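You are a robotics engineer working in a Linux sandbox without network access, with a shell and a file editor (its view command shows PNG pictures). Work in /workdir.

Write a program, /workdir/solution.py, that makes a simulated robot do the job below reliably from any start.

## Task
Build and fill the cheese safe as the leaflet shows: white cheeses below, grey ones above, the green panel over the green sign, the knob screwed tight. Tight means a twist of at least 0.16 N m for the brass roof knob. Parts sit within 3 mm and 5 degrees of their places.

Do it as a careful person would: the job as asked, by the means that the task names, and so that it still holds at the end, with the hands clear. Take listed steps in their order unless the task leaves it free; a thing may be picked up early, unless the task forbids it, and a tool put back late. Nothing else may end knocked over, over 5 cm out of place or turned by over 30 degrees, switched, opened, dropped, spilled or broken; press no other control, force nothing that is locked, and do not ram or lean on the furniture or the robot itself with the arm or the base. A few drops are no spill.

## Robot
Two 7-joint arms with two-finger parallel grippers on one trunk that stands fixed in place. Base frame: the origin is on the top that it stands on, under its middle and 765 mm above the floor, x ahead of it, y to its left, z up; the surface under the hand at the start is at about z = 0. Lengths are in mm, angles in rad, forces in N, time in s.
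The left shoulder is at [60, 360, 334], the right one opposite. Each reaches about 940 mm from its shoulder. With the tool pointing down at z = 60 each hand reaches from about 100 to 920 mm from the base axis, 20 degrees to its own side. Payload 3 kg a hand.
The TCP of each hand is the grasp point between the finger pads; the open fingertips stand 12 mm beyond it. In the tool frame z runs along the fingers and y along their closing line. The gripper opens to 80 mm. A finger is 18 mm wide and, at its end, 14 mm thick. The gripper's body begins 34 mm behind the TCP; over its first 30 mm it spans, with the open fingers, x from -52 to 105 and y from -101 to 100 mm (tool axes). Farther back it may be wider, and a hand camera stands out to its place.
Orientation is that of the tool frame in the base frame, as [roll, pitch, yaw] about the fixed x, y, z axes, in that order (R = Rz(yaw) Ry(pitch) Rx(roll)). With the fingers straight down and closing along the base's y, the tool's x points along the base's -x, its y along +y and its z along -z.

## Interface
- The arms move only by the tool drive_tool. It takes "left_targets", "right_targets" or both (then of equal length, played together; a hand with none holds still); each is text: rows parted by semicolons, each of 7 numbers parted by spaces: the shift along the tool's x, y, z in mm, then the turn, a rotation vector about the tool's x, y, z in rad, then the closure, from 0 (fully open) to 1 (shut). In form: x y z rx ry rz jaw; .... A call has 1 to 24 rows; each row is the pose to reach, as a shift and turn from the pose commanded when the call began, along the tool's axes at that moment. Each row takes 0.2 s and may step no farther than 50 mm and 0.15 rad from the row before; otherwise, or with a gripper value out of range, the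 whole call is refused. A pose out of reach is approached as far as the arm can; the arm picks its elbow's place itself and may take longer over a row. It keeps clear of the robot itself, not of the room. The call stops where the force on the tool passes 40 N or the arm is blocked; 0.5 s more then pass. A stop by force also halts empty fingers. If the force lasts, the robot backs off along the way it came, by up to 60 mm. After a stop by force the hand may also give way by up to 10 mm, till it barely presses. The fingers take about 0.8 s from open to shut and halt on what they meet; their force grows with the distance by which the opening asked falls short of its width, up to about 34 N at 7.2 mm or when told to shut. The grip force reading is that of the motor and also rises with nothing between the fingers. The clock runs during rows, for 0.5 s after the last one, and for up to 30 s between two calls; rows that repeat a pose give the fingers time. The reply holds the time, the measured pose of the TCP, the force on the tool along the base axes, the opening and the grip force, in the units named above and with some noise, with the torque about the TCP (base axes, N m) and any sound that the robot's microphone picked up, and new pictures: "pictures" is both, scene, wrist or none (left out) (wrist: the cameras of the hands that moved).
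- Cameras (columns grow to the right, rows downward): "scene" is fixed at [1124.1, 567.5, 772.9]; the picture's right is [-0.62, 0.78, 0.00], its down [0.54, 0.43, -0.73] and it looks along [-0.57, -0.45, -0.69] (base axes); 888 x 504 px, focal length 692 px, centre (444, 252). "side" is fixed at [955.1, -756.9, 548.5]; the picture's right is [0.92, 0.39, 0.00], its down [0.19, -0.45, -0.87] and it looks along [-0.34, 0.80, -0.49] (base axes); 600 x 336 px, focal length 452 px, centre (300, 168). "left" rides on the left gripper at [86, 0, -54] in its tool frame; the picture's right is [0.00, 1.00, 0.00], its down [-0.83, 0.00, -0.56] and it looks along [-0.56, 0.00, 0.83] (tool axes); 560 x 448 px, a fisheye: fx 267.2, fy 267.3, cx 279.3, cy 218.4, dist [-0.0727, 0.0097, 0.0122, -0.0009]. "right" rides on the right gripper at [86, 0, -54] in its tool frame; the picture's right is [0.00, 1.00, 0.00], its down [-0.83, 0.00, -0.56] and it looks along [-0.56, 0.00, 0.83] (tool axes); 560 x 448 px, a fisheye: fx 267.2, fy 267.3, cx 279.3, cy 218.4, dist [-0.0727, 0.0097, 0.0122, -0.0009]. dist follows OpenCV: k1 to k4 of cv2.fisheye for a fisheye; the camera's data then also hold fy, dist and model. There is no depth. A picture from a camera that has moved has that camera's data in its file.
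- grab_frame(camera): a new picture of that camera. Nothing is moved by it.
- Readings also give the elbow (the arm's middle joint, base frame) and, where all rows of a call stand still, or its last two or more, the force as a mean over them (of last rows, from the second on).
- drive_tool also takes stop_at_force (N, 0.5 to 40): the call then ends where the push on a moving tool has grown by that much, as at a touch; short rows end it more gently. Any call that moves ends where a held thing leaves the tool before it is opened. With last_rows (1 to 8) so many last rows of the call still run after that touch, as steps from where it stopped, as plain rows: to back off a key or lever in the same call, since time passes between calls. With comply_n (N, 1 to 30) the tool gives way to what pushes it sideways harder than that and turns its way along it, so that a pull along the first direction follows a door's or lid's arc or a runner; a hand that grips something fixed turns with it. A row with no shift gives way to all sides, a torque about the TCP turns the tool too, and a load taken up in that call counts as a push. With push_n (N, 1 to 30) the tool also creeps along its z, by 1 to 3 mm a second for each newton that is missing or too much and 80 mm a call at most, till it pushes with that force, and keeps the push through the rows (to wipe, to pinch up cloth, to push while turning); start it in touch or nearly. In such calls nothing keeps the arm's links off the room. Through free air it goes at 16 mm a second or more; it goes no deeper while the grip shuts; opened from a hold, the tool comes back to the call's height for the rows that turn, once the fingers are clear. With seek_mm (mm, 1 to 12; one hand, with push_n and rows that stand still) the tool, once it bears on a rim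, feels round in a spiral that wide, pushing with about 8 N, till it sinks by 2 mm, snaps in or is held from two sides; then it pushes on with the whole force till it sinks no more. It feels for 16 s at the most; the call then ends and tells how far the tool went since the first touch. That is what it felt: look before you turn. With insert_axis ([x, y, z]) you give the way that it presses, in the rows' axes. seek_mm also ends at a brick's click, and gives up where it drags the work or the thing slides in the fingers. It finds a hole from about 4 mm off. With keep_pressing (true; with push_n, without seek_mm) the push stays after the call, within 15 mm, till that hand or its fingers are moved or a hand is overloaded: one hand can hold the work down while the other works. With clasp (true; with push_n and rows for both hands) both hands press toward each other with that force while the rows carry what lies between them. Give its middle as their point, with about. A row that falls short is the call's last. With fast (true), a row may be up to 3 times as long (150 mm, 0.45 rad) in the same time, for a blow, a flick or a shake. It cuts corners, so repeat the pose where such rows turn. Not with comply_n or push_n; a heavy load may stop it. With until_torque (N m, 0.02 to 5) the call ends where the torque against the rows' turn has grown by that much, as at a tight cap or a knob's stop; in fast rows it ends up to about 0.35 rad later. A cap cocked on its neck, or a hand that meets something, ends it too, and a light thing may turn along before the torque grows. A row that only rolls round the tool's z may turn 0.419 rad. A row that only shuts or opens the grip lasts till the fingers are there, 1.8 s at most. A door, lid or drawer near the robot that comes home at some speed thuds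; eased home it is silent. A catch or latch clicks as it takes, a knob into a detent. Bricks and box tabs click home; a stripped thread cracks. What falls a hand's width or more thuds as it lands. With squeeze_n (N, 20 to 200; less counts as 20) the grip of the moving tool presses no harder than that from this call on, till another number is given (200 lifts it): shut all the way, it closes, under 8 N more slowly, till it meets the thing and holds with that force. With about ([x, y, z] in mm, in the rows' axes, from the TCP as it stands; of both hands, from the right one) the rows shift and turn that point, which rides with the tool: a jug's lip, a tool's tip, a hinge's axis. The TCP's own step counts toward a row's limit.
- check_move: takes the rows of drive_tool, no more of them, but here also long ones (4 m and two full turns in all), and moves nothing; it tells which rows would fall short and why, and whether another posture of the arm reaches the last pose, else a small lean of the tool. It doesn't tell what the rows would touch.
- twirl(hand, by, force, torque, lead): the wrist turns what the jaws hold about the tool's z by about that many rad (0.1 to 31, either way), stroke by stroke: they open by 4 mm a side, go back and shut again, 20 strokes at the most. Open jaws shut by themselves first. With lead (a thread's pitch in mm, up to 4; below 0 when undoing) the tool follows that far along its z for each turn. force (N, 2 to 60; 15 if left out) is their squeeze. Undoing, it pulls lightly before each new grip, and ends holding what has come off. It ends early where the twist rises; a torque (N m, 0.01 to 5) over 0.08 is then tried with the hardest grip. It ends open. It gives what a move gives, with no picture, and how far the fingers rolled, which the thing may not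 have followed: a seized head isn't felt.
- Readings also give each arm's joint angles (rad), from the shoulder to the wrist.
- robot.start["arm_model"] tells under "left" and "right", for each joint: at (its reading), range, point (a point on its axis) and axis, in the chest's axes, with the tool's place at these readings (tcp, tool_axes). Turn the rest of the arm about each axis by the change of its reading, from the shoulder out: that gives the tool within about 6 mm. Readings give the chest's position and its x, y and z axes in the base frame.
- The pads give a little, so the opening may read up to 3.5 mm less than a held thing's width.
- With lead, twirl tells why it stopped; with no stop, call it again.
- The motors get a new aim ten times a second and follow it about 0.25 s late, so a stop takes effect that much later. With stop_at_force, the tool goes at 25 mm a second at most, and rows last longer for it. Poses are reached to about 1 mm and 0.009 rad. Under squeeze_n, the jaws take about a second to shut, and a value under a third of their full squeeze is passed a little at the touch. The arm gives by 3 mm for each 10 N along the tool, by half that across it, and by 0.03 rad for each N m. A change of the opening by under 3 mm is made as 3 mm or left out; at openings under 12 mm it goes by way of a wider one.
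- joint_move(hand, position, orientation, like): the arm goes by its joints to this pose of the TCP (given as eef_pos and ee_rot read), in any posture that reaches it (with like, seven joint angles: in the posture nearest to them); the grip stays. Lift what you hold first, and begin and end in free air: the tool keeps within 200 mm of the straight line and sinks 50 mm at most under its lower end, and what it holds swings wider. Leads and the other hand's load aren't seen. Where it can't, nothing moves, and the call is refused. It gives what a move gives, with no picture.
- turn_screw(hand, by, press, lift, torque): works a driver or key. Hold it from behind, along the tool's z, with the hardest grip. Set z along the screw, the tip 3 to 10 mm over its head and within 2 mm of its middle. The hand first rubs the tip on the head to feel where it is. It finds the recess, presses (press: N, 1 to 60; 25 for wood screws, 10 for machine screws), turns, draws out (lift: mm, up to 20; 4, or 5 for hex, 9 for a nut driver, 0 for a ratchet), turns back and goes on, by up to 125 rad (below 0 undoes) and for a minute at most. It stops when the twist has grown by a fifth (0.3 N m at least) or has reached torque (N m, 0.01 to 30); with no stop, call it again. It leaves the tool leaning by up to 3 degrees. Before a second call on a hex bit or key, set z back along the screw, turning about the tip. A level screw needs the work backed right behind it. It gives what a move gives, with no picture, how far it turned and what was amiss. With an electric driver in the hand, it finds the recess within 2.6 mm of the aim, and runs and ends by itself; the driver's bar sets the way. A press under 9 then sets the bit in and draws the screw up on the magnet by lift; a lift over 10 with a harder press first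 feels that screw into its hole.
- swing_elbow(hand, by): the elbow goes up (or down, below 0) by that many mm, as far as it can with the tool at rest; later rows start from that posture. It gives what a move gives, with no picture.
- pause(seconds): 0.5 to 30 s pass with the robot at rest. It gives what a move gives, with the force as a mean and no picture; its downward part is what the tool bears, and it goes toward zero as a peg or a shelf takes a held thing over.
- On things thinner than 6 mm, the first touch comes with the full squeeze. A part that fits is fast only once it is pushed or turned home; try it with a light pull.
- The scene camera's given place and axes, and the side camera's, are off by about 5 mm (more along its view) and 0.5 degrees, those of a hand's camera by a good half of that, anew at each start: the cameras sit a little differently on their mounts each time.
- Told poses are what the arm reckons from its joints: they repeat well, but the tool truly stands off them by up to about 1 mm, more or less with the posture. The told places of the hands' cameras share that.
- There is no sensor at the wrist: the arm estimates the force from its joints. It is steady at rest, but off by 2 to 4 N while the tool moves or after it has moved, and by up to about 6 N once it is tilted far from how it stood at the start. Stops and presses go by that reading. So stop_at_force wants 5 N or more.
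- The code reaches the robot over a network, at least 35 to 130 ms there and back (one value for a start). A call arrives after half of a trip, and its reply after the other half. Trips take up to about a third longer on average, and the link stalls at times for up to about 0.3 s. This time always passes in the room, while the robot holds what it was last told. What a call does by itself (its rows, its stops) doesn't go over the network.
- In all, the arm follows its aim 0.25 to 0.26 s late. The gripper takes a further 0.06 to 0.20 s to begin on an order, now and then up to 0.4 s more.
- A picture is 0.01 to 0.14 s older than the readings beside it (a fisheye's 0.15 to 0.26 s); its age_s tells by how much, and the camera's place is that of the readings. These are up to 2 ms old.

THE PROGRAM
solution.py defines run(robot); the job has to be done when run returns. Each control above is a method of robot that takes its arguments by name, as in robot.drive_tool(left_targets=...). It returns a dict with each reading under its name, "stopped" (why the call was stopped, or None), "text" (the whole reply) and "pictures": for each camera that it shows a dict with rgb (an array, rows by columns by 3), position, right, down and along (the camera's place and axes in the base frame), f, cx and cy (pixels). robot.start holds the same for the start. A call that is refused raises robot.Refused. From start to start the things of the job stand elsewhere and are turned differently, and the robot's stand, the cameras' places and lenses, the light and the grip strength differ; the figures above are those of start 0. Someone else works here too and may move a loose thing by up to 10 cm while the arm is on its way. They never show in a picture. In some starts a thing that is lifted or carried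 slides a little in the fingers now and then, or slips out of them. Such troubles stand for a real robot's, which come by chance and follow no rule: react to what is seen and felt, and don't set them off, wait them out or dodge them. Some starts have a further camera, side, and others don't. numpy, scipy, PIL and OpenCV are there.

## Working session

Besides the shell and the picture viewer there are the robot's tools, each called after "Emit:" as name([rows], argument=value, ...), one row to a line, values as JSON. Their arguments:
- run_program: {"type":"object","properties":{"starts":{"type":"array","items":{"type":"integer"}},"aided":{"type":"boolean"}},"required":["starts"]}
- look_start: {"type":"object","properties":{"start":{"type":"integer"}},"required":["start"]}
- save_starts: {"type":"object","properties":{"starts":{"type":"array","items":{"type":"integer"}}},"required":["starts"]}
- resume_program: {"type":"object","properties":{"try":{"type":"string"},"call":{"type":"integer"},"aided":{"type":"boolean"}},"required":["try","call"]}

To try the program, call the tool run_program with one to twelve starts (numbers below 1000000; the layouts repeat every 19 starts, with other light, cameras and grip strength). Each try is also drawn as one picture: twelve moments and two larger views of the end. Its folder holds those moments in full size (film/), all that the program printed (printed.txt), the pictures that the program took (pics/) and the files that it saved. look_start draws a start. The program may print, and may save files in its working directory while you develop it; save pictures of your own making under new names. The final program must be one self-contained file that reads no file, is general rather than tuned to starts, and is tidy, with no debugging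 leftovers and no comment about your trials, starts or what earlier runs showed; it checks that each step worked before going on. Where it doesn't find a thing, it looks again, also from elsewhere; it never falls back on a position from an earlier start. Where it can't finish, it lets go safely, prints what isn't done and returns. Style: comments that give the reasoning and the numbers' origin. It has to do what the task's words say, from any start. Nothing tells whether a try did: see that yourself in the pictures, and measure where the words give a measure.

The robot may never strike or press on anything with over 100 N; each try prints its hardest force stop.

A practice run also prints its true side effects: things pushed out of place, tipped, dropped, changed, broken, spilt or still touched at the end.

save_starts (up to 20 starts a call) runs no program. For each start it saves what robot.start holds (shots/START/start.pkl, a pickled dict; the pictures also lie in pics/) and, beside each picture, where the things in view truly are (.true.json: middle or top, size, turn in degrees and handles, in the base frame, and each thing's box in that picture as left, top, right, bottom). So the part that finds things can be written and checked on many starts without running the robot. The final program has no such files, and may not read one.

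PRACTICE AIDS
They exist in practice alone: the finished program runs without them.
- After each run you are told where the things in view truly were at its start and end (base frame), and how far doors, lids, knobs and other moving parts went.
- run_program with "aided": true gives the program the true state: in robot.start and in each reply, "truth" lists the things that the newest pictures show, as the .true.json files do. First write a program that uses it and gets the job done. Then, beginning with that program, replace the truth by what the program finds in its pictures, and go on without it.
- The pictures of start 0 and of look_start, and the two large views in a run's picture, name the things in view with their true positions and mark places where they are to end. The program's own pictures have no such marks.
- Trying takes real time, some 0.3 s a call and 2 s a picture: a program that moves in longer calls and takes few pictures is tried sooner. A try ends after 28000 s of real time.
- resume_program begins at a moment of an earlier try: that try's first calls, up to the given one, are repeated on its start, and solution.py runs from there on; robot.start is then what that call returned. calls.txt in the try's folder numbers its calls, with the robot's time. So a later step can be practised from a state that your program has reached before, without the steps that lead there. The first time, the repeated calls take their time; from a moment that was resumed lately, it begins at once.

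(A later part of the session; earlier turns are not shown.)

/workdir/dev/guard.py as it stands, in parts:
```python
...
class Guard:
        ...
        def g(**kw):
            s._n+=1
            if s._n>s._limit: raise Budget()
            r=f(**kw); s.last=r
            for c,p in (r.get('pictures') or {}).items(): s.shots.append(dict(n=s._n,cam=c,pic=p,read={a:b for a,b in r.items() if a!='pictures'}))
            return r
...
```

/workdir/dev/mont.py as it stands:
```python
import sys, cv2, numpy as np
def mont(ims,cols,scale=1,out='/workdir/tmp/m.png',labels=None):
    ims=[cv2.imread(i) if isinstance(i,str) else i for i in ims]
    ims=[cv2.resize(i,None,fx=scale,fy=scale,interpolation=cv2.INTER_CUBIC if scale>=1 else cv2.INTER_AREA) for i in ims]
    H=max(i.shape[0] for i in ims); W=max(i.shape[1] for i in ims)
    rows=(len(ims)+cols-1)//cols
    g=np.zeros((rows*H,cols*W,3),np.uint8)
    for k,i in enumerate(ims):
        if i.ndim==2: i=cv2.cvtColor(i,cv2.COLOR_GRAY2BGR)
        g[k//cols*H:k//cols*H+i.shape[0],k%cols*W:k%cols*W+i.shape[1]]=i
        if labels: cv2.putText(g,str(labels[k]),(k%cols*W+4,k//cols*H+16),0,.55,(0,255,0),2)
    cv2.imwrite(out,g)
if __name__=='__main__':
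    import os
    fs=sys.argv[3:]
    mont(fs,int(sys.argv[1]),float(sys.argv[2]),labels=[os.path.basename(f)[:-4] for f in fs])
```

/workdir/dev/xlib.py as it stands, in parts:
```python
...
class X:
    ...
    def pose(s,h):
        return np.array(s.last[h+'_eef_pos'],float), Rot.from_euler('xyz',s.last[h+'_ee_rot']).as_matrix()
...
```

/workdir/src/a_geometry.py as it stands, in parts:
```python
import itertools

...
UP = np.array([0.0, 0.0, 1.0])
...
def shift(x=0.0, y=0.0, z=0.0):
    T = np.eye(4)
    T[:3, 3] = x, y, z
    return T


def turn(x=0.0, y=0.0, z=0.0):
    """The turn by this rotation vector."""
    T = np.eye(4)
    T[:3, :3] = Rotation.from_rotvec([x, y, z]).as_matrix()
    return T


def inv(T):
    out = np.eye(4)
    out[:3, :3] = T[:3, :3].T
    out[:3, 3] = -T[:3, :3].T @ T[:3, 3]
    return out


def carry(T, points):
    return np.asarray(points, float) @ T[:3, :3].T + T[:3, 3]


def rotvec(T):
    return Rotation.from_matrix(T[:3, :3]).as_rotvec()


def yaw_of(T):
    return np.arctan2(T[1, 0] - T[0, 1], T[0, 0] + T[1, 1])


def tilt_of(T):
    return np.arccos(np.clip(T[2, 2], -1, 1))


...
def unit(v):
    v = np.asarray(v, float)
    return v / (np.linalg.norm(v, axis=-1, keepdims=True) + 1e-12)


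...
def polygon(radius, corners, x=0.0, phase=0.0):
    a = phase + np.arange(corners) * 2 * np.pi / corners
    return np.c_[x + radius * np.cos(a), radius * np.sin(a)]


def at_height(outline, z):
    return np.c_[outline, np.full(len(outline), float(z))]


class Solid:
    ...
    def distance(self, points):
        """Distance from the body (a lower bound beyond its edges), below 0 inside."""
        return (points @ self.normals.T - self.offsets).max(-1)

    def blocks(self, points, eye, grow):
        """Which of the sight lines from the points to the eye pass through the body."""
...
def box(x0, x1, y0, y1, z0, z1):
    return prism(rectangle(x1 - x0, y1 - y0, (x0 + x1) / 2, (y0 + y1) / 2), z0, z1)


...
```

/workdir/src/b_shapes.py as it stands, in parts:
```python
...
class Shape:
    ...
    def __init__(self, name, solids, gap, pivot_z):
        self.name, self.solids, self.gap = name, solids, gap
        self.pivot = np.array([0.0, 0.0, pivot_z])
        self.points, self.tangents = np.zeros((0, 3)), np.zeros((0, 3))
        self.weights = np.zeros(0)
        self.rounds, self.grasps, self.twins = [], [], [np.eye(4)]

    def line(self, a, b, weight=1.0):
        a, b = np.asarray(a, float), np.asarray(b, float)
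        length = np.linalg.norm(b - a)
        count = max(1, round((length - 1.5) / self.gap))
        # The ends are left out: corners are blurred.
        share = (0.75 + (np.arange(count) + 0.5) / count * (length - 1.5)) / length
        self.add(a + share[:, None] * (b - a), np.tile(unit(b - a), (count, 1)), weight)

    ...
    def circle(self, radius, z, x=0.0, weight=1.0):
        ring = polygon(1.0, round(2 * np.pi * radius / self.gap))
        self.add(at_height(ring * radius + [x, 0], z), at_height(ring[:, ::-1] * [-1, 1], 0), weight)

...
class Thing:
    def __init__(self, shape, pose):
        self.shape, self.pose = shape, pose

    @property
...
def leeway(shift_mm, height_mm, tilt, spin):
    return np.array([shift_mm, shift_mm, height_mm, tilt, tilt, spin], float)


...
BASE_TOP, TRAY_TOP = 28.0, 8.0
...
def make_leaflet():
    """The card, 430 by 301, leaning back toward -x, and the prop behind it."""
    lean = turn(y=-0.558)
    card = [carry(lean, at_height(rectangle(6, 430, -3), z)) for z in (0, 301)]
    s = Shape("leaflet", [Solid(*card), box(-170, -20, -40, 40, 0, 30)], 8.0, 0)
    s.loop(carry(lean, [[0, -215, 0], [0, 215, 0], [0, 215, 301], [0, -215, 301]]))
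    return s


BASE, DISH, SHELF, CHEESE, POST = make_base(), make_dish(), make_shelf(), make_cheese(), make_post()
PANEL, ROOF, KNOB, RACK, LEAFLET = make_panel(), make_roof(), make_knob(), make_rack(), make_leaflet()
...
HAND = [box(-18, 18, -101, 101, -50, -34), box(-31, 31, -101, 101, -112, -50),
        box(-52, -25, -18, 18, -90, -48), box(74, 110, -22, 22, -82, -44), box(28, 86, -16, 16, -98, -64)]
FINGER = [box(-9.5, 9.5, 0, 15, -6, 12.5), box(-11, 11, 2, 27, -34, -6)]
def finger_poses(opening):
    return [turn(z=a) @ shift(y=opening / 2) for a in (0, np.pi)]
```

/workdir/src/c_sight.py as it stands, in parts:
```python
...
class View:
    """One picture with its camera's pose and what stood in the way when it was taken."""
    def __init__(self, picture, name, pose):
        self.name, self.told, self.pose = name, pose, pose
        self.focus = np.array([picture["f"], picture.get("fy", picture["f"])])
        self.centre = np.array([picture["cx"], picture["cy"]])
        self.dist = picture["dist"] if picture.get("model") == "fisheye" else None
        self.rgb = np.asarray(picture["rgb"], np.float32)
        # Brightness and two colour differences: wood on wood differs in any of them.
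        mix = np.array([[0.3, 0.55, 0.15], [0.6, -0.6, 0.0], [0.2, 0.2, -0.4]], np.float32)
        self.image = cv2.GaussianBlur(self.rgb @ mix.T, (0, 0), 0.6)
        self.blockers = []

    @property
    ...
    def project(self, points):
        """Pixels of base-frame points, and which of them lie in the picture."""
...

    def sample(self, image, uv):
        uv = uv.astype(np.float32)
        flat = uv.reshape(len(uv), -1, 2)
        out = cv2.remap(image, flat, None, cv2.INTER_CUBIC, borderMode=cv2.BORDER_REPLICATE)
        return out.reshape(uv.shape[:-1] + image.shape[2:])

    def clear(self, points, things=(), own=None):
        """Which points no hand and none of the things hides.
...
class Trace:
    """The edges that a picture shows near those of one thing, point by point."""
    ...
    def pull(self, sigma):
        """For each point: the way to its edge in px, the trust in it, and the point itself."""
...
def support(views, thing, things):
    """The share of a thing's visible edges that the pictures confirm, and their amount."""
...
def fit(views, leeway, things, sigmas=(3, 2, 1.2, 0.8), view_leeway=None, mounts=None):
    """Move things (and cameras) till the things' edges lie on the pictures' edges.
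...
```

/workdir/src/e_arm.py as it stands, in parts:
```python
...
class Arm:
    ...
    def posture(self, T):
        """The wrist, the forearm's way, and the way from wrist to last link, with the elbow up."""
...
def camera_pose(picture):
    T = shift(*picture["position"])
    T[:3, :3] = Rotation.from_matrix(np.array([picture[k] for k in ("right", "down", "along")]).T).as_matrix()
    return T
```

```bash
cd /workdir; python - <<'E'
p='src/c_sight.py'
s=open(p).read()
s=s.replace('''    def sample(self, image, uv):''','''    def rays(self, uv):
        """Base-frame directions of pixels."""
        flat = (uv - self.centre) / self.focus
        out = np.linalg.norm(flat, axis=-1, keepdims=True) + 1e-9
        angle = np.arctan(out)
        if self.dist is not None:
            for _ in range(10):
                angle = out / np.polyval(list(self.dist[::-1]) + [1.0], np.minimum(angle * angle, 2))
        return np.concatenate([np.sin(angle) * flat / out, np.cos(angle)], -1) @ self.pose[:3, :3].T

    def sample(self, image, uv):''')
s=s.replace("        self.blockers = []\n","        self.blockers, self.edgels = [], None\n")
open(p,'w').write(s)
E
cat > src/d_search.py <<'E'
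# ---------------------------------------------------------------- finding things

def edgels(view):
    """The picture's thin edges: where their rays meet a plane 1 mm under the camera, which
    way they would run if they were level (the same at every height), and how clear they are."""
    if view.edgels is None:
        dx, dy = (cv2.Scharr(view.image, cv2.CV_32F, *d) / 32 for d in ((1, 0), (0, 1)))
        xx, xy, yy = (cv2.GaussianBlur((a * b).sum(2), (0, 0), 0.7) for a, b in ((dx, dx), (dx, dy), (dy, dy)))
        across = np.arctan2(2 * xy, xx - yy) / 2
        normal = np.stack([np.cos(across), np.sin(across)], -1)
        size = np.sqrt(np.hypot(xx - yy, 2 * xy))
        uv = np.stack(np.meshgrid(*map(np.arange, size.shape[::-1])), -1).astype(np.float32)
        ridge = (size > 2.5) & (size >= view.sample(size, uv + normal)) & (size >= view.sample(size, uv - normal))
        uv, along, size = uv[ridge], normal[ridge][:, ::-1] * [1, -1], size[ridge]
        first, second = view.rays(uv), view.rays(uv + along)
        down = np.maximum(first[:, 2], second[:, 2]) < -0.3
        first, second = (r[down, :2] / -r[down, 2:] for r in (first, second))
        way = np.arctan2(*(second - first).T[::-1])
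        view.edgels = first, way, size[down] ** 2 / (size[down] ** 2 + 5.0 ** 2)
    return view.edgels


class Chart:
    """Maps of a piece of the table, one for each height and edge direction, from all views."""

    CELL, WAYS = 2.0, 12

    def __init__(self, views, low, high, things=()):
        self.views, self.things, self.low = views, things, np.array(low, float)
        self.size = tuple(((np.array(high) - low) / self.CELL).astype(int)[::-1])
        self.levels = {}

    def level(self, z):
        if z not in self.levels:
            rows, columns = self.size
            total, weight = np.zeros((self.WAYS,) + self.size, np.float32), np.full(self.size, 0.05, np.float32)
            xs, ys = (self.low[k] + (np.arange(n // 5) + 0.5) * n / (n // 5) * self.CELL
                      for k, n in enumerate((columns, rows)))
            spots = at_height(np.stack(np.meshgrid(xs, ys), -1).reshape(-1, 2), z)
            for view in self.views:
                seen = view.project(spots)[1]
                seen[seen] = view.clear(spots[seen], self.things)
                if not seen.any() or view.eye[2] < z + 30:
                    continue
                # A near and steep view shows more than a far and flat one.
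                far = np.linalg.norm(spots - view.eye, axis=1)
                worth = seen * np.minimum(1, 350 / far) ** 2 * ((view.eye[2] - z) / far) ** 2
                worth = cv2.resize(worth.reshape(len(ys), len(xs)).astype(np.float32), (columns, rows))
                total += worth * self.edge_maps(view, z)
                weight += worth
            self.levels[z] = total / weight
        return self.levels[z]

    def edge_maps(self, view, z):
        flat, way, strength = edgels(view)
        column, row = np.round((view.eye[:2] + flat * (view.eye[2] - z) - self.low) / self.CELL).astype(int).T
        keep = (row >= 0) & (row < self.size[0]) & (column >= 0) & (column < self.size[1])
        maps = np.zeros((self.WAYS,) + self.size, np.float32)
        place = way[keep] / np.pi * self.WAYS
        for step in (-1, 0, 1):
            share = np.exp(-0.5 * ((np.round(place) + step - place) / 0.8) ** 2)
            np.maximum.at(maps, ((np.round(place).astype(int) + step) % self.WAYS, row[keep], column[keep]),
                          (share * strength[keep]).astype(np.float32))
        for plane in maps:
            plane[:] = cv2.GaussianBlur(cv2.dilate(plane, np.ones((3, 3), np.uint8)), (0, 0), 0.8)
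            # Where there are edges everywhere, as on gauze or print, one more says little.
            plane -= 0.7 * cv2.blur(plane, (13, 13))
        return maps

    def candidates(self, shape, rest, floor, count):
        """The best poses (score, pose) of a shape that lies in the pose rest on this floor."""
        points, ways, weights = level_edges(shape, rest)
        turns = sum(np.allclose((rest @ T @ inv(rest))[:3, 2], UP, atol=1e-6) for T in shape.twins)
        radius = np.linalg.norm(points[:, :2], axis=1).max()
        yaws = np.arange(0, 2 * np.pi / turns, min(5 / radius, 0.2)) if turns < 12 else [0.0]
        pad = int(radius / self.CELL) + 2
        heights = (np.round((points[:, 2] + floor) / 3) * 3).astype(int)
        maps = {z: np.pad(self.level(z), ((0, 0), (pad, pad), (pad, pad))) for z in set(heights)}
        rows, columns = self.size
        best, best_yaw = np.full(self.size, -1, np.float32), np.zeros(self.size)
        for yaw in yaws:
            cells = np.round(carry(turn(z=yaw), points)[:, :2] / self.CELL).astype(int) + pad
            planes = np.round((ways + yaw) / np.pi * self.WAYS).astype(int) % self.WAYS
            score = np.zeros(self.size, np.float32)
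            for (u, v), z, plane, weight in zip(cells, heights, planes, weights):
                cv2.scaleAdd(maps[z][plane, v:v + rows, u:u + columns], weight, score, score)
            best_yaw[score > best] = yaw
            best = np.maximum(best, score)
        row, column = np.nonzero(best == cv2.dilate(best, np.ones((9, 9), np.uint8)))
        order = np.argsort(-best[row, column])[:count]
        return [(best[r, c], shift(*(self.low + self.CELL * np.array([c, r])), floor) @ turn(z=best_yaw[r, c]) @ rest)
                for r, c in zip(row[order], column[order])]


def level_edges(shape, rest):
    """Up to 120 points on the level edges that show from most sides above."""
    points, tangents = carry(rest, shape.points), shape.tangents @ rest[:3, :3].T
    seen = np.zeros(len(points))
    for eye in carry(inv(rest), at_height(polygon(200, 6, phase=0.3), 500)):
        seen += ~np.any([solid.blocks(shape.points, eye, -0.25) for solid in shape.solids], 0)
    keep = np.nonzero((seen >= 5) & (np.abs(tangents[:, 2]) < 0.05))[0]
    keep = keep[np.unique(np.linspace(0, len(keep) - 1, 120).astype(int))]
    return points[keep], np.arctan2(tangents[keep, 1], tangents[keep, 0]), shape.weights[keep] / shape.weights[keep].sum()


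E
cat > dev/data.py <<'E'
import sys,glob,pickle,time,json,os
sys.path.insert(0,'/workdir/dev')
for f in sorted(glob.glob('/workdir/src/*.py')): exec(compile(open(f).read(),f,'exec'),globals())
from mont import mont
np.set_printoptions(precision=2, suppress=True, linewidth=170)
def toolpose(r,h):
    T=shift(*r[h+'_eef_pos']); T[:3,:3]=Rotation.from_euler('xyz',r[h+'_ee_rot']).as_matrix(); return T
def load(run):
    D=pickle.load(open(f'/workdir/runs/{run}/shots.pkl','rb')); st=D['start']
    mount={h:inv(toolpose(st,h))@camera_pose(st['pictures'][h]) for h in('left','right')}
    if 'mounts' in D: mount=D['mounts']
    V=[]
    for s in D['shots']:
        h=s['cam']
        if h not in mount: continue
        T=toolpose(s['read'],h); v=View(s['pic'],h,T@mount[h]); v.tool=T; v.n=s['n']
        v.blockers=[(HAND[:2],T)]+[(FINGER,T@F) for F in finger_poses(s['read'][h+'_opening'])]
        V.append(v)
    n=int(run.split('start')[1].split('_')[0])%19
    p=f'/workdir/shots/{n}/pics/000_scene.true.json'
    truth=json.load(open(p))['things'] if os.path.exists(p) else []
    return V,truth,D
def overlay(v,fitted,things=None,scale=3,crop=True,pad=12):
    im=cv2.resize(v.rgb[...,::-1].astype(np.uint8),None,fx=scale,fy=scale,interpolation=cv2.INTER_CUBIC); U=[]
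    for t in fitted:
        tr=Trace(v,t,list(things or [])+[x for x in fitted if x not in (things or [])],4)
        if not len(tr.local): continue
        w=tr.pull(0.9)[1]; U.append(tr.uv)
        for uv,k in zip(tr.uv,w):
            cv2.circle(im,tuple(np.round(((uv+.5)*scale-.5)*16).astype(int)),16,(0,255,0) if k>.3 else (255,0,255),-1,cv2.LINE_AA,4)
    if crop and U:
        U=np.vstack(U); a=np.maximum(U.min(0)-pad,0).astype(int)*scale; b=(U.max(0)+pad).astype(int)*scale
        im=im[a[1]:b[1],a[0]:b[0]]
    return im
def fitsize(im,w=560,h=480):
    k=min(w/im.shape[1],h/im.shape[0]); return cv2.resize(im,None,fx=k,fy=k,interpolation=cv2.INTER_AREA if k<1 else cv2.INTER_CUBIC)
def show(T): return '%s yaw %.1f tilt %.1f'%(T[:3,3],np.degrees(yaw_of(T)),np.degrees(tilt_of(T)))
SURVEYS=['007_start19','007_start20']+[f'008_start{k}' for k in range(21,30)]
E
cat > /tmp/q.py <<'E'
exec(open('/workdir/dev/data.py').read())
for run in SURVEYS[int(sys.argv[1]):int(sys.argv[2])]:
    V,truth,D=load(run); print(run)
    t=time.time(); ch=Chart(V,(180,-520),(800,540))
    for sh,floors,n in ((BASE,[0],1),(RACK,[0],1),(DISH,[8],1),(SHELF,[8],1),(ROOF,[7],1),(KNOB,[8],1),(CHEESE,[0,8],4),(POST,[8],4),(PANEL,[8],4)):
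        C=sorted([c for f in floors for c in ch.candidates(sh,np.eye(4),f,n+3)],key=lambda c:-c[0]); out=[]
        for s,T in C[:(n+3)*len(floors)]:
            tt=[x for x in truth if x['name'].endswith(sh.name)]
            d=min([np.linalg.norm(np.array(x['centre'][:2])-T[:2,3]) for x in tt]+[999])
            out.append('%.2f%s'%(s,'*' if d<6 else '(%d,%d)'%tuple(T[:2,3])))
        print('  ',sh.name,' '.join(out),'%.1fs'%(time.time()-t)); t=time.time()
E
python /tmp/q.py 0 3
```

```text
007_start19
   base 0.36* 0.17(532,38) 0.15(530,24) 0.15(540,92) 0.7s
   rack 0.28(562,308) 0.18(642,306) 0.18(482,310) 0.16(550,-224) 1.7s
   dish 0.37* 0.19(696,-226) 0.19(672,-260) 0.18(734,420) 0.4s
   shelf 0.46* 0.19(652,400) 0.18(348,-296) 0.17(482,402) 0.5s
   roof 0.47* 0.23(376,-292) 0.22(380,-256) 0.21(380,-242) 0.3s
   knob 0.42(582,-164) 0.22(476,140) 0.22(598,248) 0.21(614,114) 0.1s
   cheese 0.55* 0.47* 0.45* 0.44* 0.43* 0.42* 0.30* 0.27* 0.25(666,-230) 0.25(670,-228) 0.23(670,-166) 0.22(668,-168) 0.20(328,-98) 0.16(326,-98) 0.0s
   post 0.29* 0.29* 0.26* 0.25(268,496) 0.25* 0.21(228,500) 0.21(650,310) 0.1s
   panel 0.39* 0.35* 0.34* 0.33(676,-302) 0.32(680,408) 0.31(678,-284) 0.31(678,-270) 0.2s
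007_start20
   base 0.42* 0.18(496,38) 0.18(490,-32) 0.14(472,6) 0.7s
   rack 0.29(576,302) 0.20(656,306) 0.17(574,382) 0.17(498,300) 1.6s
   dish 0.40* 0.19(520,-292) 0.19(702,-226) 0.19(426,-186) 0.4s
   shelf 0.49* 0.20(656,-278) 0.19(654,-312) 0.18(680,-336) 0.5s
   roof 0.56* 0.26(468,-360) 0.26(476,-326) 0.24(464,-376) 0.3s
   knob 0.45(518,-170) 0.26(620,242) 0.21(556,-74) 0.21(344,-452) 0.1s
   cheese 0.55* 0.49* 0.44* 0.43* 0.40* 0.35* 0.32(700,244) 0.30(668,-228) 0.28(666,-228) 0.26* 0.25(672,-166) 0.23(674,-168) 0.20(656,-378) 0.20(380,-466) 0.0s
   post 0.30* 0.29* 0.28(274,494) 0.28* 0.27(248,498) 0.25* 0.23(526,-412) 0.1s
   panel 0.43* 0.38* 0.37* 0.33* 0.33(508,-104) 0.32(560,-106) 0.31(574,-106) 0.2s
008_start21
   base 0.39* 0.18(518,42) 0.17(518,30) 0.15(512,100) 0.7s
   rack 0.28(564,306) 0.19(484,308) 0.19(644,304) 0.18(550,-222) 1.7s
   dish 0.41* 0.23(452,-162) 0.21(738,482) 0.20(418,-160) 0.4s
   shelf 0.52* 0.21(650,-278) 0.20(652,-312) 0.20(678,-336) 0.5s
   roof 0.51* 0.27(434,-296) 0.23(442,-214) 0.22(438,-246) 0.3s
   knob 0.52(564,-354) 0.21(348,-114) 0.21(604,248) 0.21(246,-476) 0.1s
   cheese 0.54* 0.44* 0.44* 0.41* 0.40* 0.35* 0.35(664,-228) 0.32* 0.31(662,-228) 0.29* 0.28(668,-166) 0.23(664,-168) 0.20(566,-362) 0.19(334,-110) 0.0s
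   post 0.31* 0.31* 0.30* 0.30* 0.23(262,510) 0.23(412,-346) 0.22(276,508) 0.1s
   panel 0.41* 0.38* 0.35* 0.35* 0.33(508,-362) 0.31(534,-362) 0.31(466,-360) 0.2s
```

```bash
cd /workdir; cat >> src/d_search.py <<'E'
def best_views(views, thing, things, count=4):
    """The views that show most of a thing."""
    amounts = np.array([Trace(view, thing, things, 1).weight.sum() for view in views])
    return [views[k] for k in np.argsort(-amounts)[:count] if amounts[k] > 0.2 * amounts.max()]


def colour(views, thing, spots, things):
    """The logarithm of red, green and blue at these spots of a thing: the middle one of all."""
    points, found = carry(thing.pose, spots), []
    for view in views:
        uv, seen = view.project(points)
        seen &= view.clear(points, things, thing)
        if seen.sum() > 2:
            found.append(np.log(view.sample(view.rgb, uv[seen]).clip(4)))
    return np.median(np.vstack(found), 0) if found else np.full(3, np.nan)


E
cat > /tmp/q.py <<'E'
exec(open('/workdir/dev/data.py').read())
ims=[]
for run in SURVEYS[int(sys.argv[1]):int(sys.argv[2])]:
    V,truth,D=load(run); print(run)
    t=time.time(); ch=Chart(V,(180,-520),(800,540)); things=[]
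    mounts={'left':np.eye(4),'right':np.eye(4)}
    for sh,floors,n,lee in ((BASE,[0],1,leeway(5,1,.005,.05)),(LEAFLET,[0],1,leeway(20,1,.005,.1)),(RACK,[0],1,leeway(5,1,.005,.05)),(ROOF,[7],1,leeway(5,3,.06,.05)),(SHELF,[8],1,leeway(5,3,.06,.05)),(DISH,[8],1,leeway(5,3,.06,.05)),(KNOB,[8],1,leeway(5,3,.03,.1)),(POST,[8],4,leeway(5,1,.01,.1)),(PANEL,[8],4,leeway(8,1,.01,.1)),(CHEESE,[0,8],4,leeway(4,3,.15,1e-4))):
        C=sorted([c for f in floors for c in ch.candidates(sh,np.eye(4),f,n+2)],key=lambda c:-c[0]); out=[]; F=[]
        for s,T in C:
            th=Thing(sh,T); W=best_views(V,th,things+[th])
            if not W: continue
            fit(W,{th:lee},things,(8,5,3,2,1) if sh is LEAFLET else (3,2,1.2,.8)); F.append((support(W,th,things+[th])[0],th,W))
        F.sort(key=lambda c:-c[0]); G=[]
        for f in F:
            if all(np.linalg.norm(f[1].pivot-g[1].pivot)>20 for g in G): G.append(f)
        for s,th,W in G[:n+2]:
            tt=[x for x in truth if x['name'].endswith(sh.name)]
            c=carry(th.pose,[0,0,{'roof':27.5,'shelf':39.5,'dish':18,'cheese':11,'post':57.5,'panel':47}.get(sh.name,14)])
            d=min([np.linalg.norm(np.array(x['centre'])-c) for x in tt]+[999])
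            out.append('%.2f%s'%(s,'*%.0f'%d if d<8 else '(%d,%d)'%tuple(c[:2])))
            if sh is CHEESE:
                col=colour(W,th,at_height(np.vstack([polygon(7,6),polygon(14,12)]),22),things); out[-1]+='[%d %.2f]'%(np.exp(col[1]),col[0]-col[2])
        things+=[g[1] for g in G[:n]]
        if sh is BASE:
            fit(V,{things[0]:lee},things,mounts=mounts)
            print('   mounts',[(m[:3,3].round(1),np.degrees(rotvec(m)).round(2)) for m in mounts.values()],colour(V,things[0],at_height(np.vstack([polygon(7,6),polygon(14,12)]),28),things)@[1,0,-1])
        if sh is LEAFLET: out.append(show(things[1].pose)); ims+=[overlay(V[k],[things[1]],scale=1,crop=False) for k in (1,6)]
        print('  ',sh.name,' '.join(out),'%.1fs'%(time.time()-t)); t=time.time()
mont(ims,4,.8)
E
python /tmp/q.py 2 8
```

```text
008_start21
   mounts [(array([0.7, 1.2, 3.6]), array([-0.11, -0.08,  0.07])), (array([ 0.6,  2.9, -1.5]), array([-0.04,  0.06,  0.35]))] 0.611663818359375
   base 0.63*3 0.37(516,42) 1.2s
   leaflet 0.51(361,51) 0.41(766,222) [361.87  51.28   2.88] yaw -179.8 tilt 0.2 1.7s
   rack 0.66(565,307) 0.46(645,305) 0.44(485,309) 2.1s
   roof 0.78*2 0.8s
   shelf 0.72*2 0.37(683,-336) 0.34(653,-274) 0.8s
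   dish 0.71*2 0.39(695,265) 0.27(454,-157) 0.6s
   knob 0.67(566,-353) 0.39(341,-106) 0.37(605,242) 0.3s
   post 0.80*1 0.79*0 0.77*1 0.73*1 0.43(267,510) 0.21(412,-344) 0.7s
   panel 0.77*1 0.76*1 0.73*1 0.72*1 0.41(513,-361) 0.31(537,-364) 1.0s
   cheese 0.85*1[252 -0.01] 0.77*1[254 -0.00] 0.70*0[98 -0.05] 0.60*1[135 -0.12] 0.56(670,-226)[178 0.84] 0.53(671,-166)[175 0.97] 0.8s
008_start22
   mounts [(array([ 2.1, -0.2,  3.9]), array([-0.17,  0.35, -0.34])), (array([ 3.3, -0.9, -1.4]), array([ 0.15, -0.23, -0.14]))] 0.731865406036377
   base 0.81*4 0.49(498,15) 0.45(502,-40) 1.2s
   leaflet 0.50(710,-244) 0.49(303,45) 0.49(302,23) [ 710.69 -244.26   -0.53] yaw -1.4 tilt 0.6 1.6s
   rack 0.65(515,306) 0.47(516,386) 0.44(595,305) 2.0s
   roof 0.79*4 0.50(613,-315) 0.46(613,-369) 0.7s
   shelf 0.71*3 0.48(635,-335) 0.42(582,-336) 0.6s
   dish 0.66*4 0.46(651,-224) 0.45(377,270) 0.5s
   knob 0.72(455,-172) 0.51(294,-458) 0.40(558,248) 0.3s
   post 0.78*2 0.76*2 0.74*2 0.69*2 0.26(236,-20) 0.7s
   panel 0.71*3 0.70*3 0.69*3 0.65*2 0.63(359,395) 0.51(358,331) 1.0s
   cheese 0.84*3[215 0.05] 0.79*3[217 0.07] 0.68*3[82 0.07] 0.63*3[106 -0.04] 0.62(625,-165)[134 1.67] 0.6s
008_start23
   mounts [(array([-0.3, -1.1, -0.9]), array([0.24, 0.14, 0.43])), (array([ 3. , -1.8, -1. ]), array([-0.06, -0.27,  0.03]))] 0.7048296928405762
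   base 0.81*1 0.49(643,31) 1.2s
   leaflet 0.47(763,-13) 0.42(356,62) 0.41(356,91) [763.32 -13.56   1.18] yaw -1.8 tilt 0.9 1.6s
   rack 0.63(565,307) 0.44(645,305) 0.44(485,309) 1.9s
   roof 0.80*2 0.8s
   shelf 0.76*2 0.40(654,-310) 0.36(656,-275) 0.7s
   dish 0.74*3 0.39(744,481) 0.30(646,-161) 0.6s
   knob 0.65(501,-163) 0.37(578,87) 0.34(703,-64) 0.3s
   post 0.74*1 0.71*1 0.69*2 0.68*1 0.37(271,512) 0.33(406,-405) 0.7s
   panel 0.72*2 0.65*1 0.63*2 0.39(536,-361) 0.38(513,-360) 0.31(255,-35) 1.0s
   cheese 0.80*2[187 0.15] 0.75(736,446)[182 0.15] 0.68(669,-225)[136 1.13] 0.59*2[80 -0.01] 0.51*3[58 0.35] 0.49(671,-165)[111 1.50] 0.7s
008_start24
   mounts [(array([-0.7,  0.7,  2.8]), array([ 0.01,  0.15, -0.14])), (array([-1.8,  2.2,  0.4]), array([-0.11,  0.33,  0.06]))] 0.7773332595825195
   base 0.71*2 0.46(523,4) 0.35(516,44) 1.2s
   leaflet 0.56(717,166) 0.54(719,250) 0.52(313,57) [717.38 166.95   2.02] yaw -1.3 tilt 1.2 1.7s
   rack 0.66(519,303) 0.46(439,303) 0.42(519,383) 2.1s
   roof 0.81*1 0.36(370,-311) 0.7s
   shelf 0.71*1 0.42(638,-336) 0.8s
   dish 0.72*2 0.43(653,-226) 0.34(648,264) 0.6s
   knob 0.62(535,-162) 0.62(723,-442) 0.2s
   post 0.77*1 0.75*1 0.73*2 0.65*1 0.29(248,-9) 0.7s
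   panel 0.76*1 0.74*2 0.71*1 0.66*2 0.64(362,388) 1.0s
   cheese 0.85*2[203 0.08] 0.79*1[204 0.09] 0.68*1[93 -0.01] 0.62*3[92 -0.01] 0.49(620,-226)[159 1.30] 0.48(622,-166)[155 1.33] 0.8s
008_start25
   mounts [(array([ 2.5, -5.1,  0.4]), array([-0.07,  0.26,  0.22])), (array([-0.4,  1. ,  0.5]), array([-0.22,  0.16, -0.01]))] 0.672119140625
   base 0.87*4 0.51(526,16) 0.51(519,-27) 1.2s
   leaflet 0.57(717,179) 0.54(714,34) [717.32 179.61   1.9 ] yaw -0.9 tilt 1.2 1.7s
   rack 0.67(517,258) 0.48(437,263) 0.46(597,252) 2.2s
   roof 0.79*3 0.8s
   shelf 0.74*3 0.39(602,-422) 0.36(604,-332) 0.8s
   dish 0.75*2 0.42(679,-223) 0.38(616,-222) 0.6s
   knob 0.73(504,-249) 0.58(200,519) 0.44(528,188) 0.2s
   post 0.81*2 0.77*1 0.76*1 0.66*1 0.35(246,476) 0.30(213,-232) 0.6s
   panel 0.76*1 0.75*2 0.68*1 0.66*1 0.56(642,326) 0.51(364,364) 0.9sTraceback (most recent call last):
  File "/tmp/q.py", line 22, in <module>
    col=colour(W,th,at_height(np.vstack([polygon(7,6),polygon(14,12)]),22),things); out[-1]+='[%d %.2f]'%(np.exp(col[1]),col[0]-col[2])
                                                                                             ~~~~~~~~~~~^~~~~~~~~~~~~~~~~~~~~~~~~~~~~~~
ValueError: cannot convert float NaN to integer
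```

View /workdir/tmp/m.png

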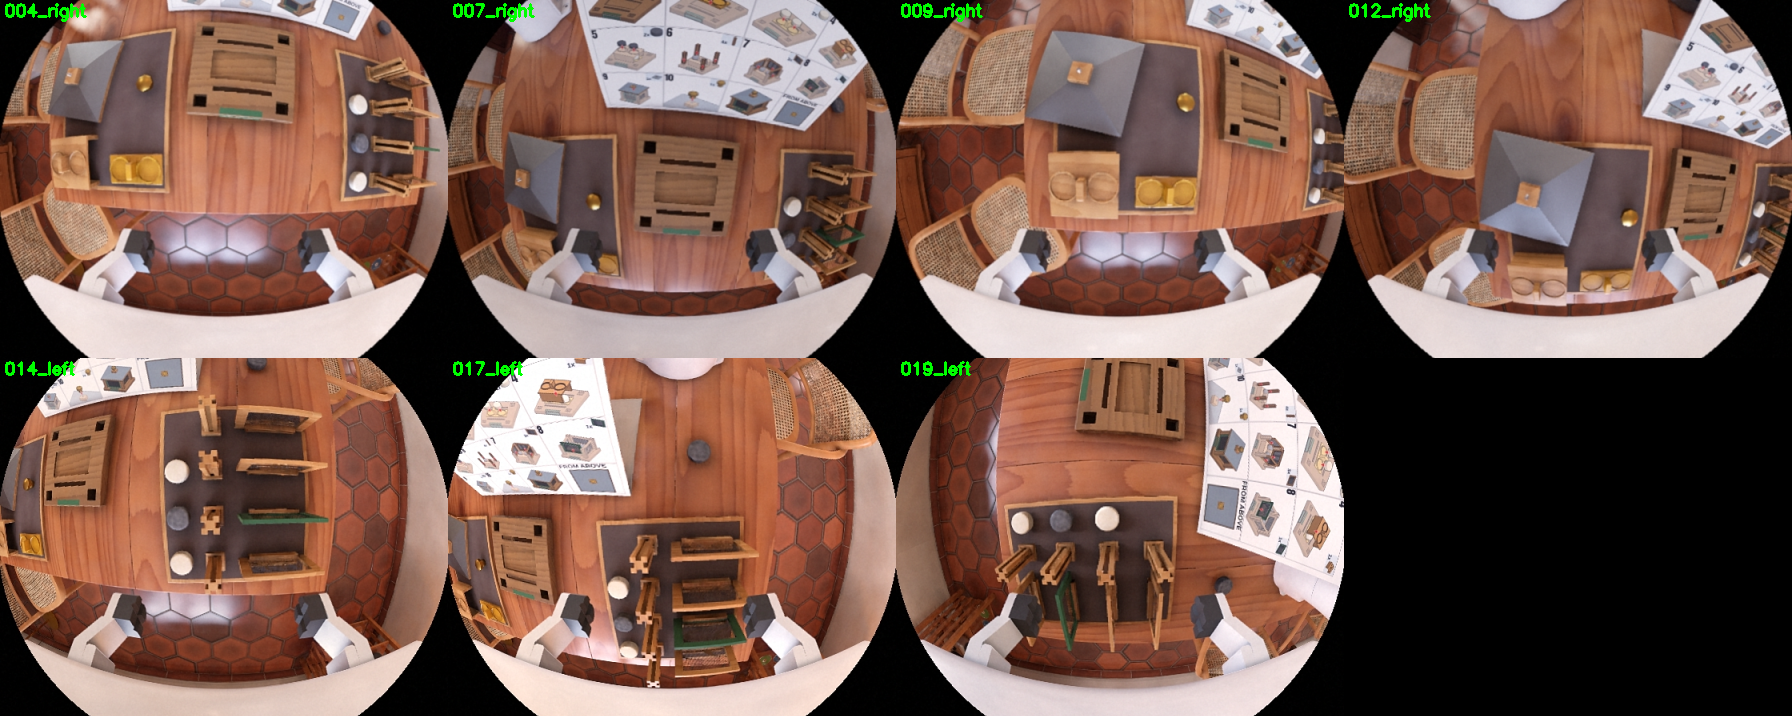

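```bash
cd /workdir; cat > src/f_scene.py <<'E'
# ---------------------------------------------------------------- what stands where

AREA = (170.0, -520.0), (800.0, 540.0)      # the piece of the table that the hands can serve
FLAT = leeway(5, 0.02, 1e-4, 0.05)
LOOSE = leeway(5, 3, 0.08, 0.1)
DISC = at_height(np.vstack([polygon(7, 6), polygon(14, 12)]), 0)


def redness(log_rgb):
    return log_rgb[..., 0] - log_rgb[..., 2]


def greenness(log_rgb):
    return log_rgb[..., 1] - log_rgb[..., 0]


def skin_of(solids, gap):
    return np.vstack([solid.skin(gap) for solid in solids])


HAND_SKIN, FINGER_SKIN = skin_of(HAND, 8), skin_of(FINGER, 4)
BALL = unit(box(-1, 1, -1, 1, -1, 1).skin(0.3))


def gap_to(points, things):
    """The least distance from the points to the things and the table; 40 stands for far."""
    gap = min(40.0, points[:, 2].min())
    for thing in things:
        local = carry(inv(thing.pose), points)
        low, high = thing.shape.bounds
        local = local[((local > low - gap) & (local < high + gap)).all(1)] if gap > 0 else local[:0]
        if len(local):
            gap = min([gap] + [solid.distance(local).min() for solid in thing.shape.solids])
    return gap


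def hand_points(arm, T, opening):
    """Points on the fingers, the hand, the last link and the wrist, with the tool at T."""
    parts = [carry(T @ F, FINGER_SKIN) for F in finger_poses(opening)] + [carry(T, HAND_SKIN)]
    wrist, forearm, _ = arm.posture(T)
    # The last link is 45 mm in radius with a bulge to 92 mm; the wrist and forearm are thinner.
    parts += [carry(T, BALL * [92, 92, 45] - [0, 0, 150]), carry(T, BALL * 60 - [0, 0, arm.FLANGE + 30]),
              wrist + BALL * 80, wrist - 110 * forearm + BALL * 75]
    return np.vstack(parts)


class Scene:
    """The things on the table, as the pictures last showed them."""

    def __init__(self):
        self.things, self.base, self.wood = [], None, None

    def parts(self, shape):
        return [t for t in self.things if t.shape is shape]

    def follow_base(self):
        for thing in self.things:
            if thing.seat is not None:
                thing.pose = self.base.pose @ thing.seat

    def refine(self, views, thing, slack, sigmas=(3, 2, 1.2, 0.8)):
        """Fit one thing; returns the share of its edges that the pictures then confirm."""
        things = [t for t in self.things if t is not thing] + [thing]
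        views = best_views(views, thing, things)
        if views:
            fit(views, {thing: slack}, things, sigmas)
        return support(views, thing, things)[0] if views else 0.0

    def plausible(self, views, thing):
        """Round wooden things have a cheese's outline, but a cheese has next to no colour."""
        if thing.shape is not CHEESE:
            return True
        faces = np.vstack([DISC + [0, 0, z] for z in (0, 22)])
        return redness(colour(views, thing, faces, self.things + [thing])) < redness(self.wood) - 0.15

    def find(self, chart, shape, count=1, rests=(np.eye(4),), floors=(0, TRAY_TOP), slack=LOOSE):
        """Add the things of this shape that the chart shows best; there may be fewer than count."""
        poses = [c for rest in rests for floor in floors for c in chart.candidates(shape, rest, floor, count + 4)]
        poses.sort(key=lambda c: -c[0])
        known, rated = self.parts(shape), []
        fresh = [c for c in poses if all(np.linalg.norm(carry(c[1], shape.pivot) - t.pivot) > 15 for t in known)]
        for score, pose in fresh[:2 * count + 6]:
            thing = Thing(shape, pose)
            share = self.refine(chart.views, thing, slack)
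            if share > 0.45 and self.plausible(chart.views, thing):
                rated.append((share + score, thing))
        found = []
        for rating, thing in sorted(rated, key=lambda c: -c[0]):
            if len(found) < count and not self.overlaps(thing):
                thing.rating = rating
                self.things.append(thing)
                found.append(thing)
        return found

    def overlaps(self, thing):
        """Whether a thing would share its room with a known one."""
        inner = carry(thing.pose, thing.shape.skin) + 4 * UP
        others = [t for t in self.things if t is not thing]
        return gap_to(inner, others) < -2.5 or any(
            t.shape is thing.shape and np.linalg.norm(t.pivot - thing.pivot) < 15 for t in others)

    def find_leaflet(self, views):
        """The leaflet is paler than the table: seek the pose with the most of that along its rim."""
        lean = turn(y=-0.558)
        rim = [(y, 0, 0, 1) for y in np.linspace(-190, 190, 14)]
        rim += [(215 * s, z, -s, 0) for s in (-1, 1) for z in np.linspace(20, 280, 10)]
        rim = np.array(rim)
        tints = [cv2.GaussianBlur(redness(np.log(v.rgb.clip(4))), (0, 0), 2) for v in views]

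        def contrast(poses, inset):
            spots = [carry(lean, np.c_[0 * rim[:, 0], rim[:, :2] + s * inset * rim[:, 2:]]) for s in (1, -1)]
            points = np.array([carry(T, np.vstack(spots)) for T in poses])
            total = 0.0
            for view, tint in zip(views, tints):
                uv, seen = view.project(points)
                inside, outside = np.split(view.sample(tint, uv), 2, axis=1)
                seen = np.logical_and(*np.split(seen & (uv[..., 1] < view.centre[1] + 60), 2, axis=1))
                total = total + (seen * (outside - inside).clip(-0.5, 0.5)).sum(1)
            return total

        best = np.array([self.base.pose[0, 3] - 190, 20.0, 0.0])
        for reach, count, inset in (((150, 180, 0.5), 13, 18), ((25, 30, 0.1), 9, 7)):
            grid = np.array(list(itertools.product(*(np.linspace(b - r, b + r, count) for b, r in zip(best, reach)))))
            best = grid[np.argmax(contrast([shift(x, y) @ turn(z=a) for x, y, a in grid], inset))]
        leaflet = Thing(LEAFLET, shift(*best[:2]) @ turn(z=best[2]))
        if self.refine(views, leaflet, leeway(6, 0.02, 1e-4, 0.03)) > 0.3:
            self.things.append(leaflet)

    def face_sign(self, views):
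        """Turn the base's model so that its -y side is the one with the green sign."""
        patch = np.array([[x, -85.6, BASE_TOP] for x in np.linspace(-30, 30, 9)])
        front, back = (greenness(colour(views, self.base, patch * [1, s, 1], self.things)) for s in (1, -1))
        if back > front:
            self.base.pose = self.base.pose @ turn(z=np.pi)
        return abs(front - back) > 0.15

    def sort_colours(self, views):
        """The two brighter cheeses are the white ones, and the greenest panel is the green one."""
        def brightness(cheese):
            return colour(views, cheese, np.vstack([DISC, DISC + [0, 0, 22]]), self.things).mean()

        def green(panel):
            rails = [[x, y, z] for x in np.linspace(-55, 55, 9) for y, z in ((-3, 87), (3, 87), (0, 94))]
            return greenness(colour(views, panel, np.array(rails), self.things))

        for k, cheese in enumerate(sorted(self.parts(CHEESE), key=brightness)):
            cheese.name = "grey cheese" if k < 2 else "white cheese"
        for k, panel in enumerate(sorted(self.parts(PANEL), key=green)):
            panel.name = "plain panel" if k < 3 else "green panel"


E
python - <<'E'
p='/workdir/src/b_shapes.py'
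s=open(p).read()
s=s.replace('''        self.pivot = np.array([0.0, 0.0, pivot_z])
''','''        self.pivot = np.array([0.0, 0.0, pivot_z])
''')
s=s.replace('''    def line(self, a, b, weight=1.0):''','''    @functools.cached_property
    def skin(self):
        return np.vstack([solid.skin(7) for solid in self.solids])

    @functools.cached_property
    def bounds(self):
        return self.skin.min(0), self.skin.max(0)

    def line(self, a, b, weight=1.0):''')
s=s.replace('''    def __init__(self, shape, pose):
        self.shape, self.pose = shape, pose
''','''    """A shape at a pose. Once it is built in, seat is its pose in the base's axes."""

    def __init__(self, shape, pose):
        self.shape, self.pose, self.name, self.seat = shape, pose, shape.name, None
''')
s=s.replace("box(-170, -20, -40, 40, 0, 30)]","box(-170, -5, -215, 215, 0, 6)]").replace("and the prop behind it","and its flat foot")
open(p,'w').write(s)
p='/workdir/src/a_geometry.py'
s=open(p).read()
s=s.replace("import itertools","import functools\nimport itertools")
open(p,'w').write(s)
E
cat > /tmp/q.py <<'E'
exec(open('/workdir/dev/data.py').read())
ims=[]
for run in SURVEYS[int(sys.argv[1]):int(sys.argv[2])]:
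    V,truth,D=load(run); t=time.time()
    S=Scene(); S.base,=S.find(Chart(V,*AREA),BASE,floors=(0,),slack=FLAT)
    mounts={'left':np.eye(4),'right':np.eye(4)}
    fit(V,{S.base:FLAT},S.things,(4,3,2,1.2,.8),mounts=mounts)
    ok=S.face_sign(V); S.wood=colour(V,S.base,np.vstack([DISC+[s*70,0,28] for s in(-1,1)]),S.things)
    S.find_leaflet(V)
    ch=Chart(V,*AREA,things=S.parts(LEAFLET))
    S.find(ch,RACK,floors=(0,),slack=FLAT)
    for sh,n in ((ROOF,1),(SHELF,1),(DISH,1),(KNOB,1),(POST,4),(PANEL,4),(CHEESE,4)): S.find(ch,sh,n)
    S.sort_colours(V); out=[]
    for th in S.things:
        sh=th.shape; nm={'grey cheese':'ash goat cheese','white cheese':'white goat cheese','plain panel':'plain gauze panel','green panel':'green gauze panel'}.get(th.name,th.name)
        tt=[x for x in truth if x['name'].endswith(nm)]
        c=carry(th.pose,[0,0,{'roof':27.5,'shelf':39.5,'dish':18,'cheese':11,'post':57.5,'panel':47}.get(sh.name,14)])
        d=min([np.linalg.norm(np.array(x['centre'])-c) for x in tt]+[999])
        out.append('%s %.2f%s'%(th.name[:7],getattr(th,'rating',0),'*%.0f'%d if d<8 else '(%d,%d)'%tuple(c[:2])))
    print(run,len(S.things),ok,'yaw %.0f'%np.degrees(yaw_of(S.base.pose)),'%.0fs'%(time.time()-t),', '.join(out))
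    ims+=[overlay(V[k],S.parts(LEAFLET),scale=1,crop=False) for k in (1,6)]
mont(ims[:12],4,.7)
E
python /tmp/q.py 0 11
```

```text
007_start19 11 True yaw 81 14s base 0.89*0, leaflet 0.00(358,63), rack 0.97(564,306), roof 1.18*1, shelf 1.20*1, dish 1.07*2, knob 1.11(585,-163), white c 1.36*1, white c 1.34*1, grey ch 1.11*2, grey ch 0.98*1
007_start20 12 True yaw 85 14s base 1.11*1, leaflet 0.00(352,62), rack 0.98(574,305), roof 1.36*1, shelf 1.17*0, dish 1.13*2, knob 1.17(516,-170), plain p 0.77(512,-103), white c 1.45*1, white c 1.41*1, grey ch 1.19*1, grey ch 1.13*2
008_start21 12 True yaw 96 13s base 1.01*1, leaflet 0.00(361,49), rack 0.98(564,307), roof 1.28*2, shelf 1.24*2, dish 1.09*3, knob 1.20(566,-353), plain p 0.87(697,378), white c 1.40*0, white c 1.38*1, grey ch 1.16*0, grey ch 1.11*0
008_start22 12 True yaw 94 13s base 1.16*1, leaflet 0.00(303,35), rack 0.93(515,306), roof 1.31*2, shelf 1.17*1, dish 1.13*2, knob 1.24(455,-172), plain p 1.00(359,396), white c 1.28*1, white c 1.25*1, grey ch 1.09*1, grey ch 1.03*1
008_start23 13 True yaw 87 13s base 1.25*1, leaflet 0.00(356,60), rack 0.92(565,307), roof 1.33*2, shelf 1.29*2, dish 1.17*3, knob 1.13(500,-163), post 0.66(271,518), plain p 0.75(316,132), white c 1.33*1, white c 1.05*3, grey ch 0.98*1, grey ch 0.81*2
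008_start24 12 True yaw 67 13s base 1.12*1, leaflet 0.00(313,50), rack 0.97(519,303), roof 1.31*1, shelf 1.21*1, dish 1.14*2, knob 1.09(535,-162), plain p 1.01(361,401), white c 1.44*2, white c 1.37*1, grey ch 1.17*2, grey ch 1.05*1
008_start25 13 True yaw 82 13s base 1.14*1, leaflet 0.00(311,-7), rack 1.03(517,257), roof 1.30*1, shelf 1.24*1, dish 1.23*1, knob 1.28(504,-249), post 0.78(241,501), post 0.72(289,-466), white c 1.54*1, white c 1.37*2, grey ch 1.19*1, grey ch 1.13*1
008_start26 15 True yaw 87 14s base 1.22*2, leaflet 0.00(352,9), rack 1.01(559,307), roof 1.27*3, shelf 1.19*2, dish 1.07*3, knob 1.21(496,-176), post 0.69(229,523), post 0.66(275,520), plain p 0.83(692,376), plain p 0.78(443,387), white c 1.38*2, white c 1.35*2, grey ch 1.16*2, grey ch 0.90*1
008_start27 12 True yaw 95 14s base 1.11*0, leaflet 0.00(353,52), rack 1.00(565,306), roof 1.34*2, shelf 1.28*1, dish 1.18*2, knob 1.24(492,-166), post 0.72(269,513), white c 1.39*2, white c 1.35*1, grey ch 1.19*1, grey ch 1.15*2
008_start28 13 True yaw 87 14s base 1.28*0, leaflet 0.00(310,45), rack 0.95(515,306), roof 1.26*3, shelf 1.19*1, dish 1.14*2, knob 1.17(535,-163), plain p 0.99(360,396), plain p 0.76(276,-86), white c 1.34*1, white c 1.27*1, grey ch 1.07*2, grey ch 0.92*2
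008_start29 13 True yaw 79 14s base 1.17*1, leaflet 0.00(361,34), rack 0.95(565,307), roof 1.30*2, shelf 1.23*1, dish 1.15*2, knob 1.17(591,-167), plain p 0.82(697,408), plain p 0.78(402,393), white c 1.42*1, white c 1.35*1, grey ch 1.14*1, grey ch 1.07*1
```

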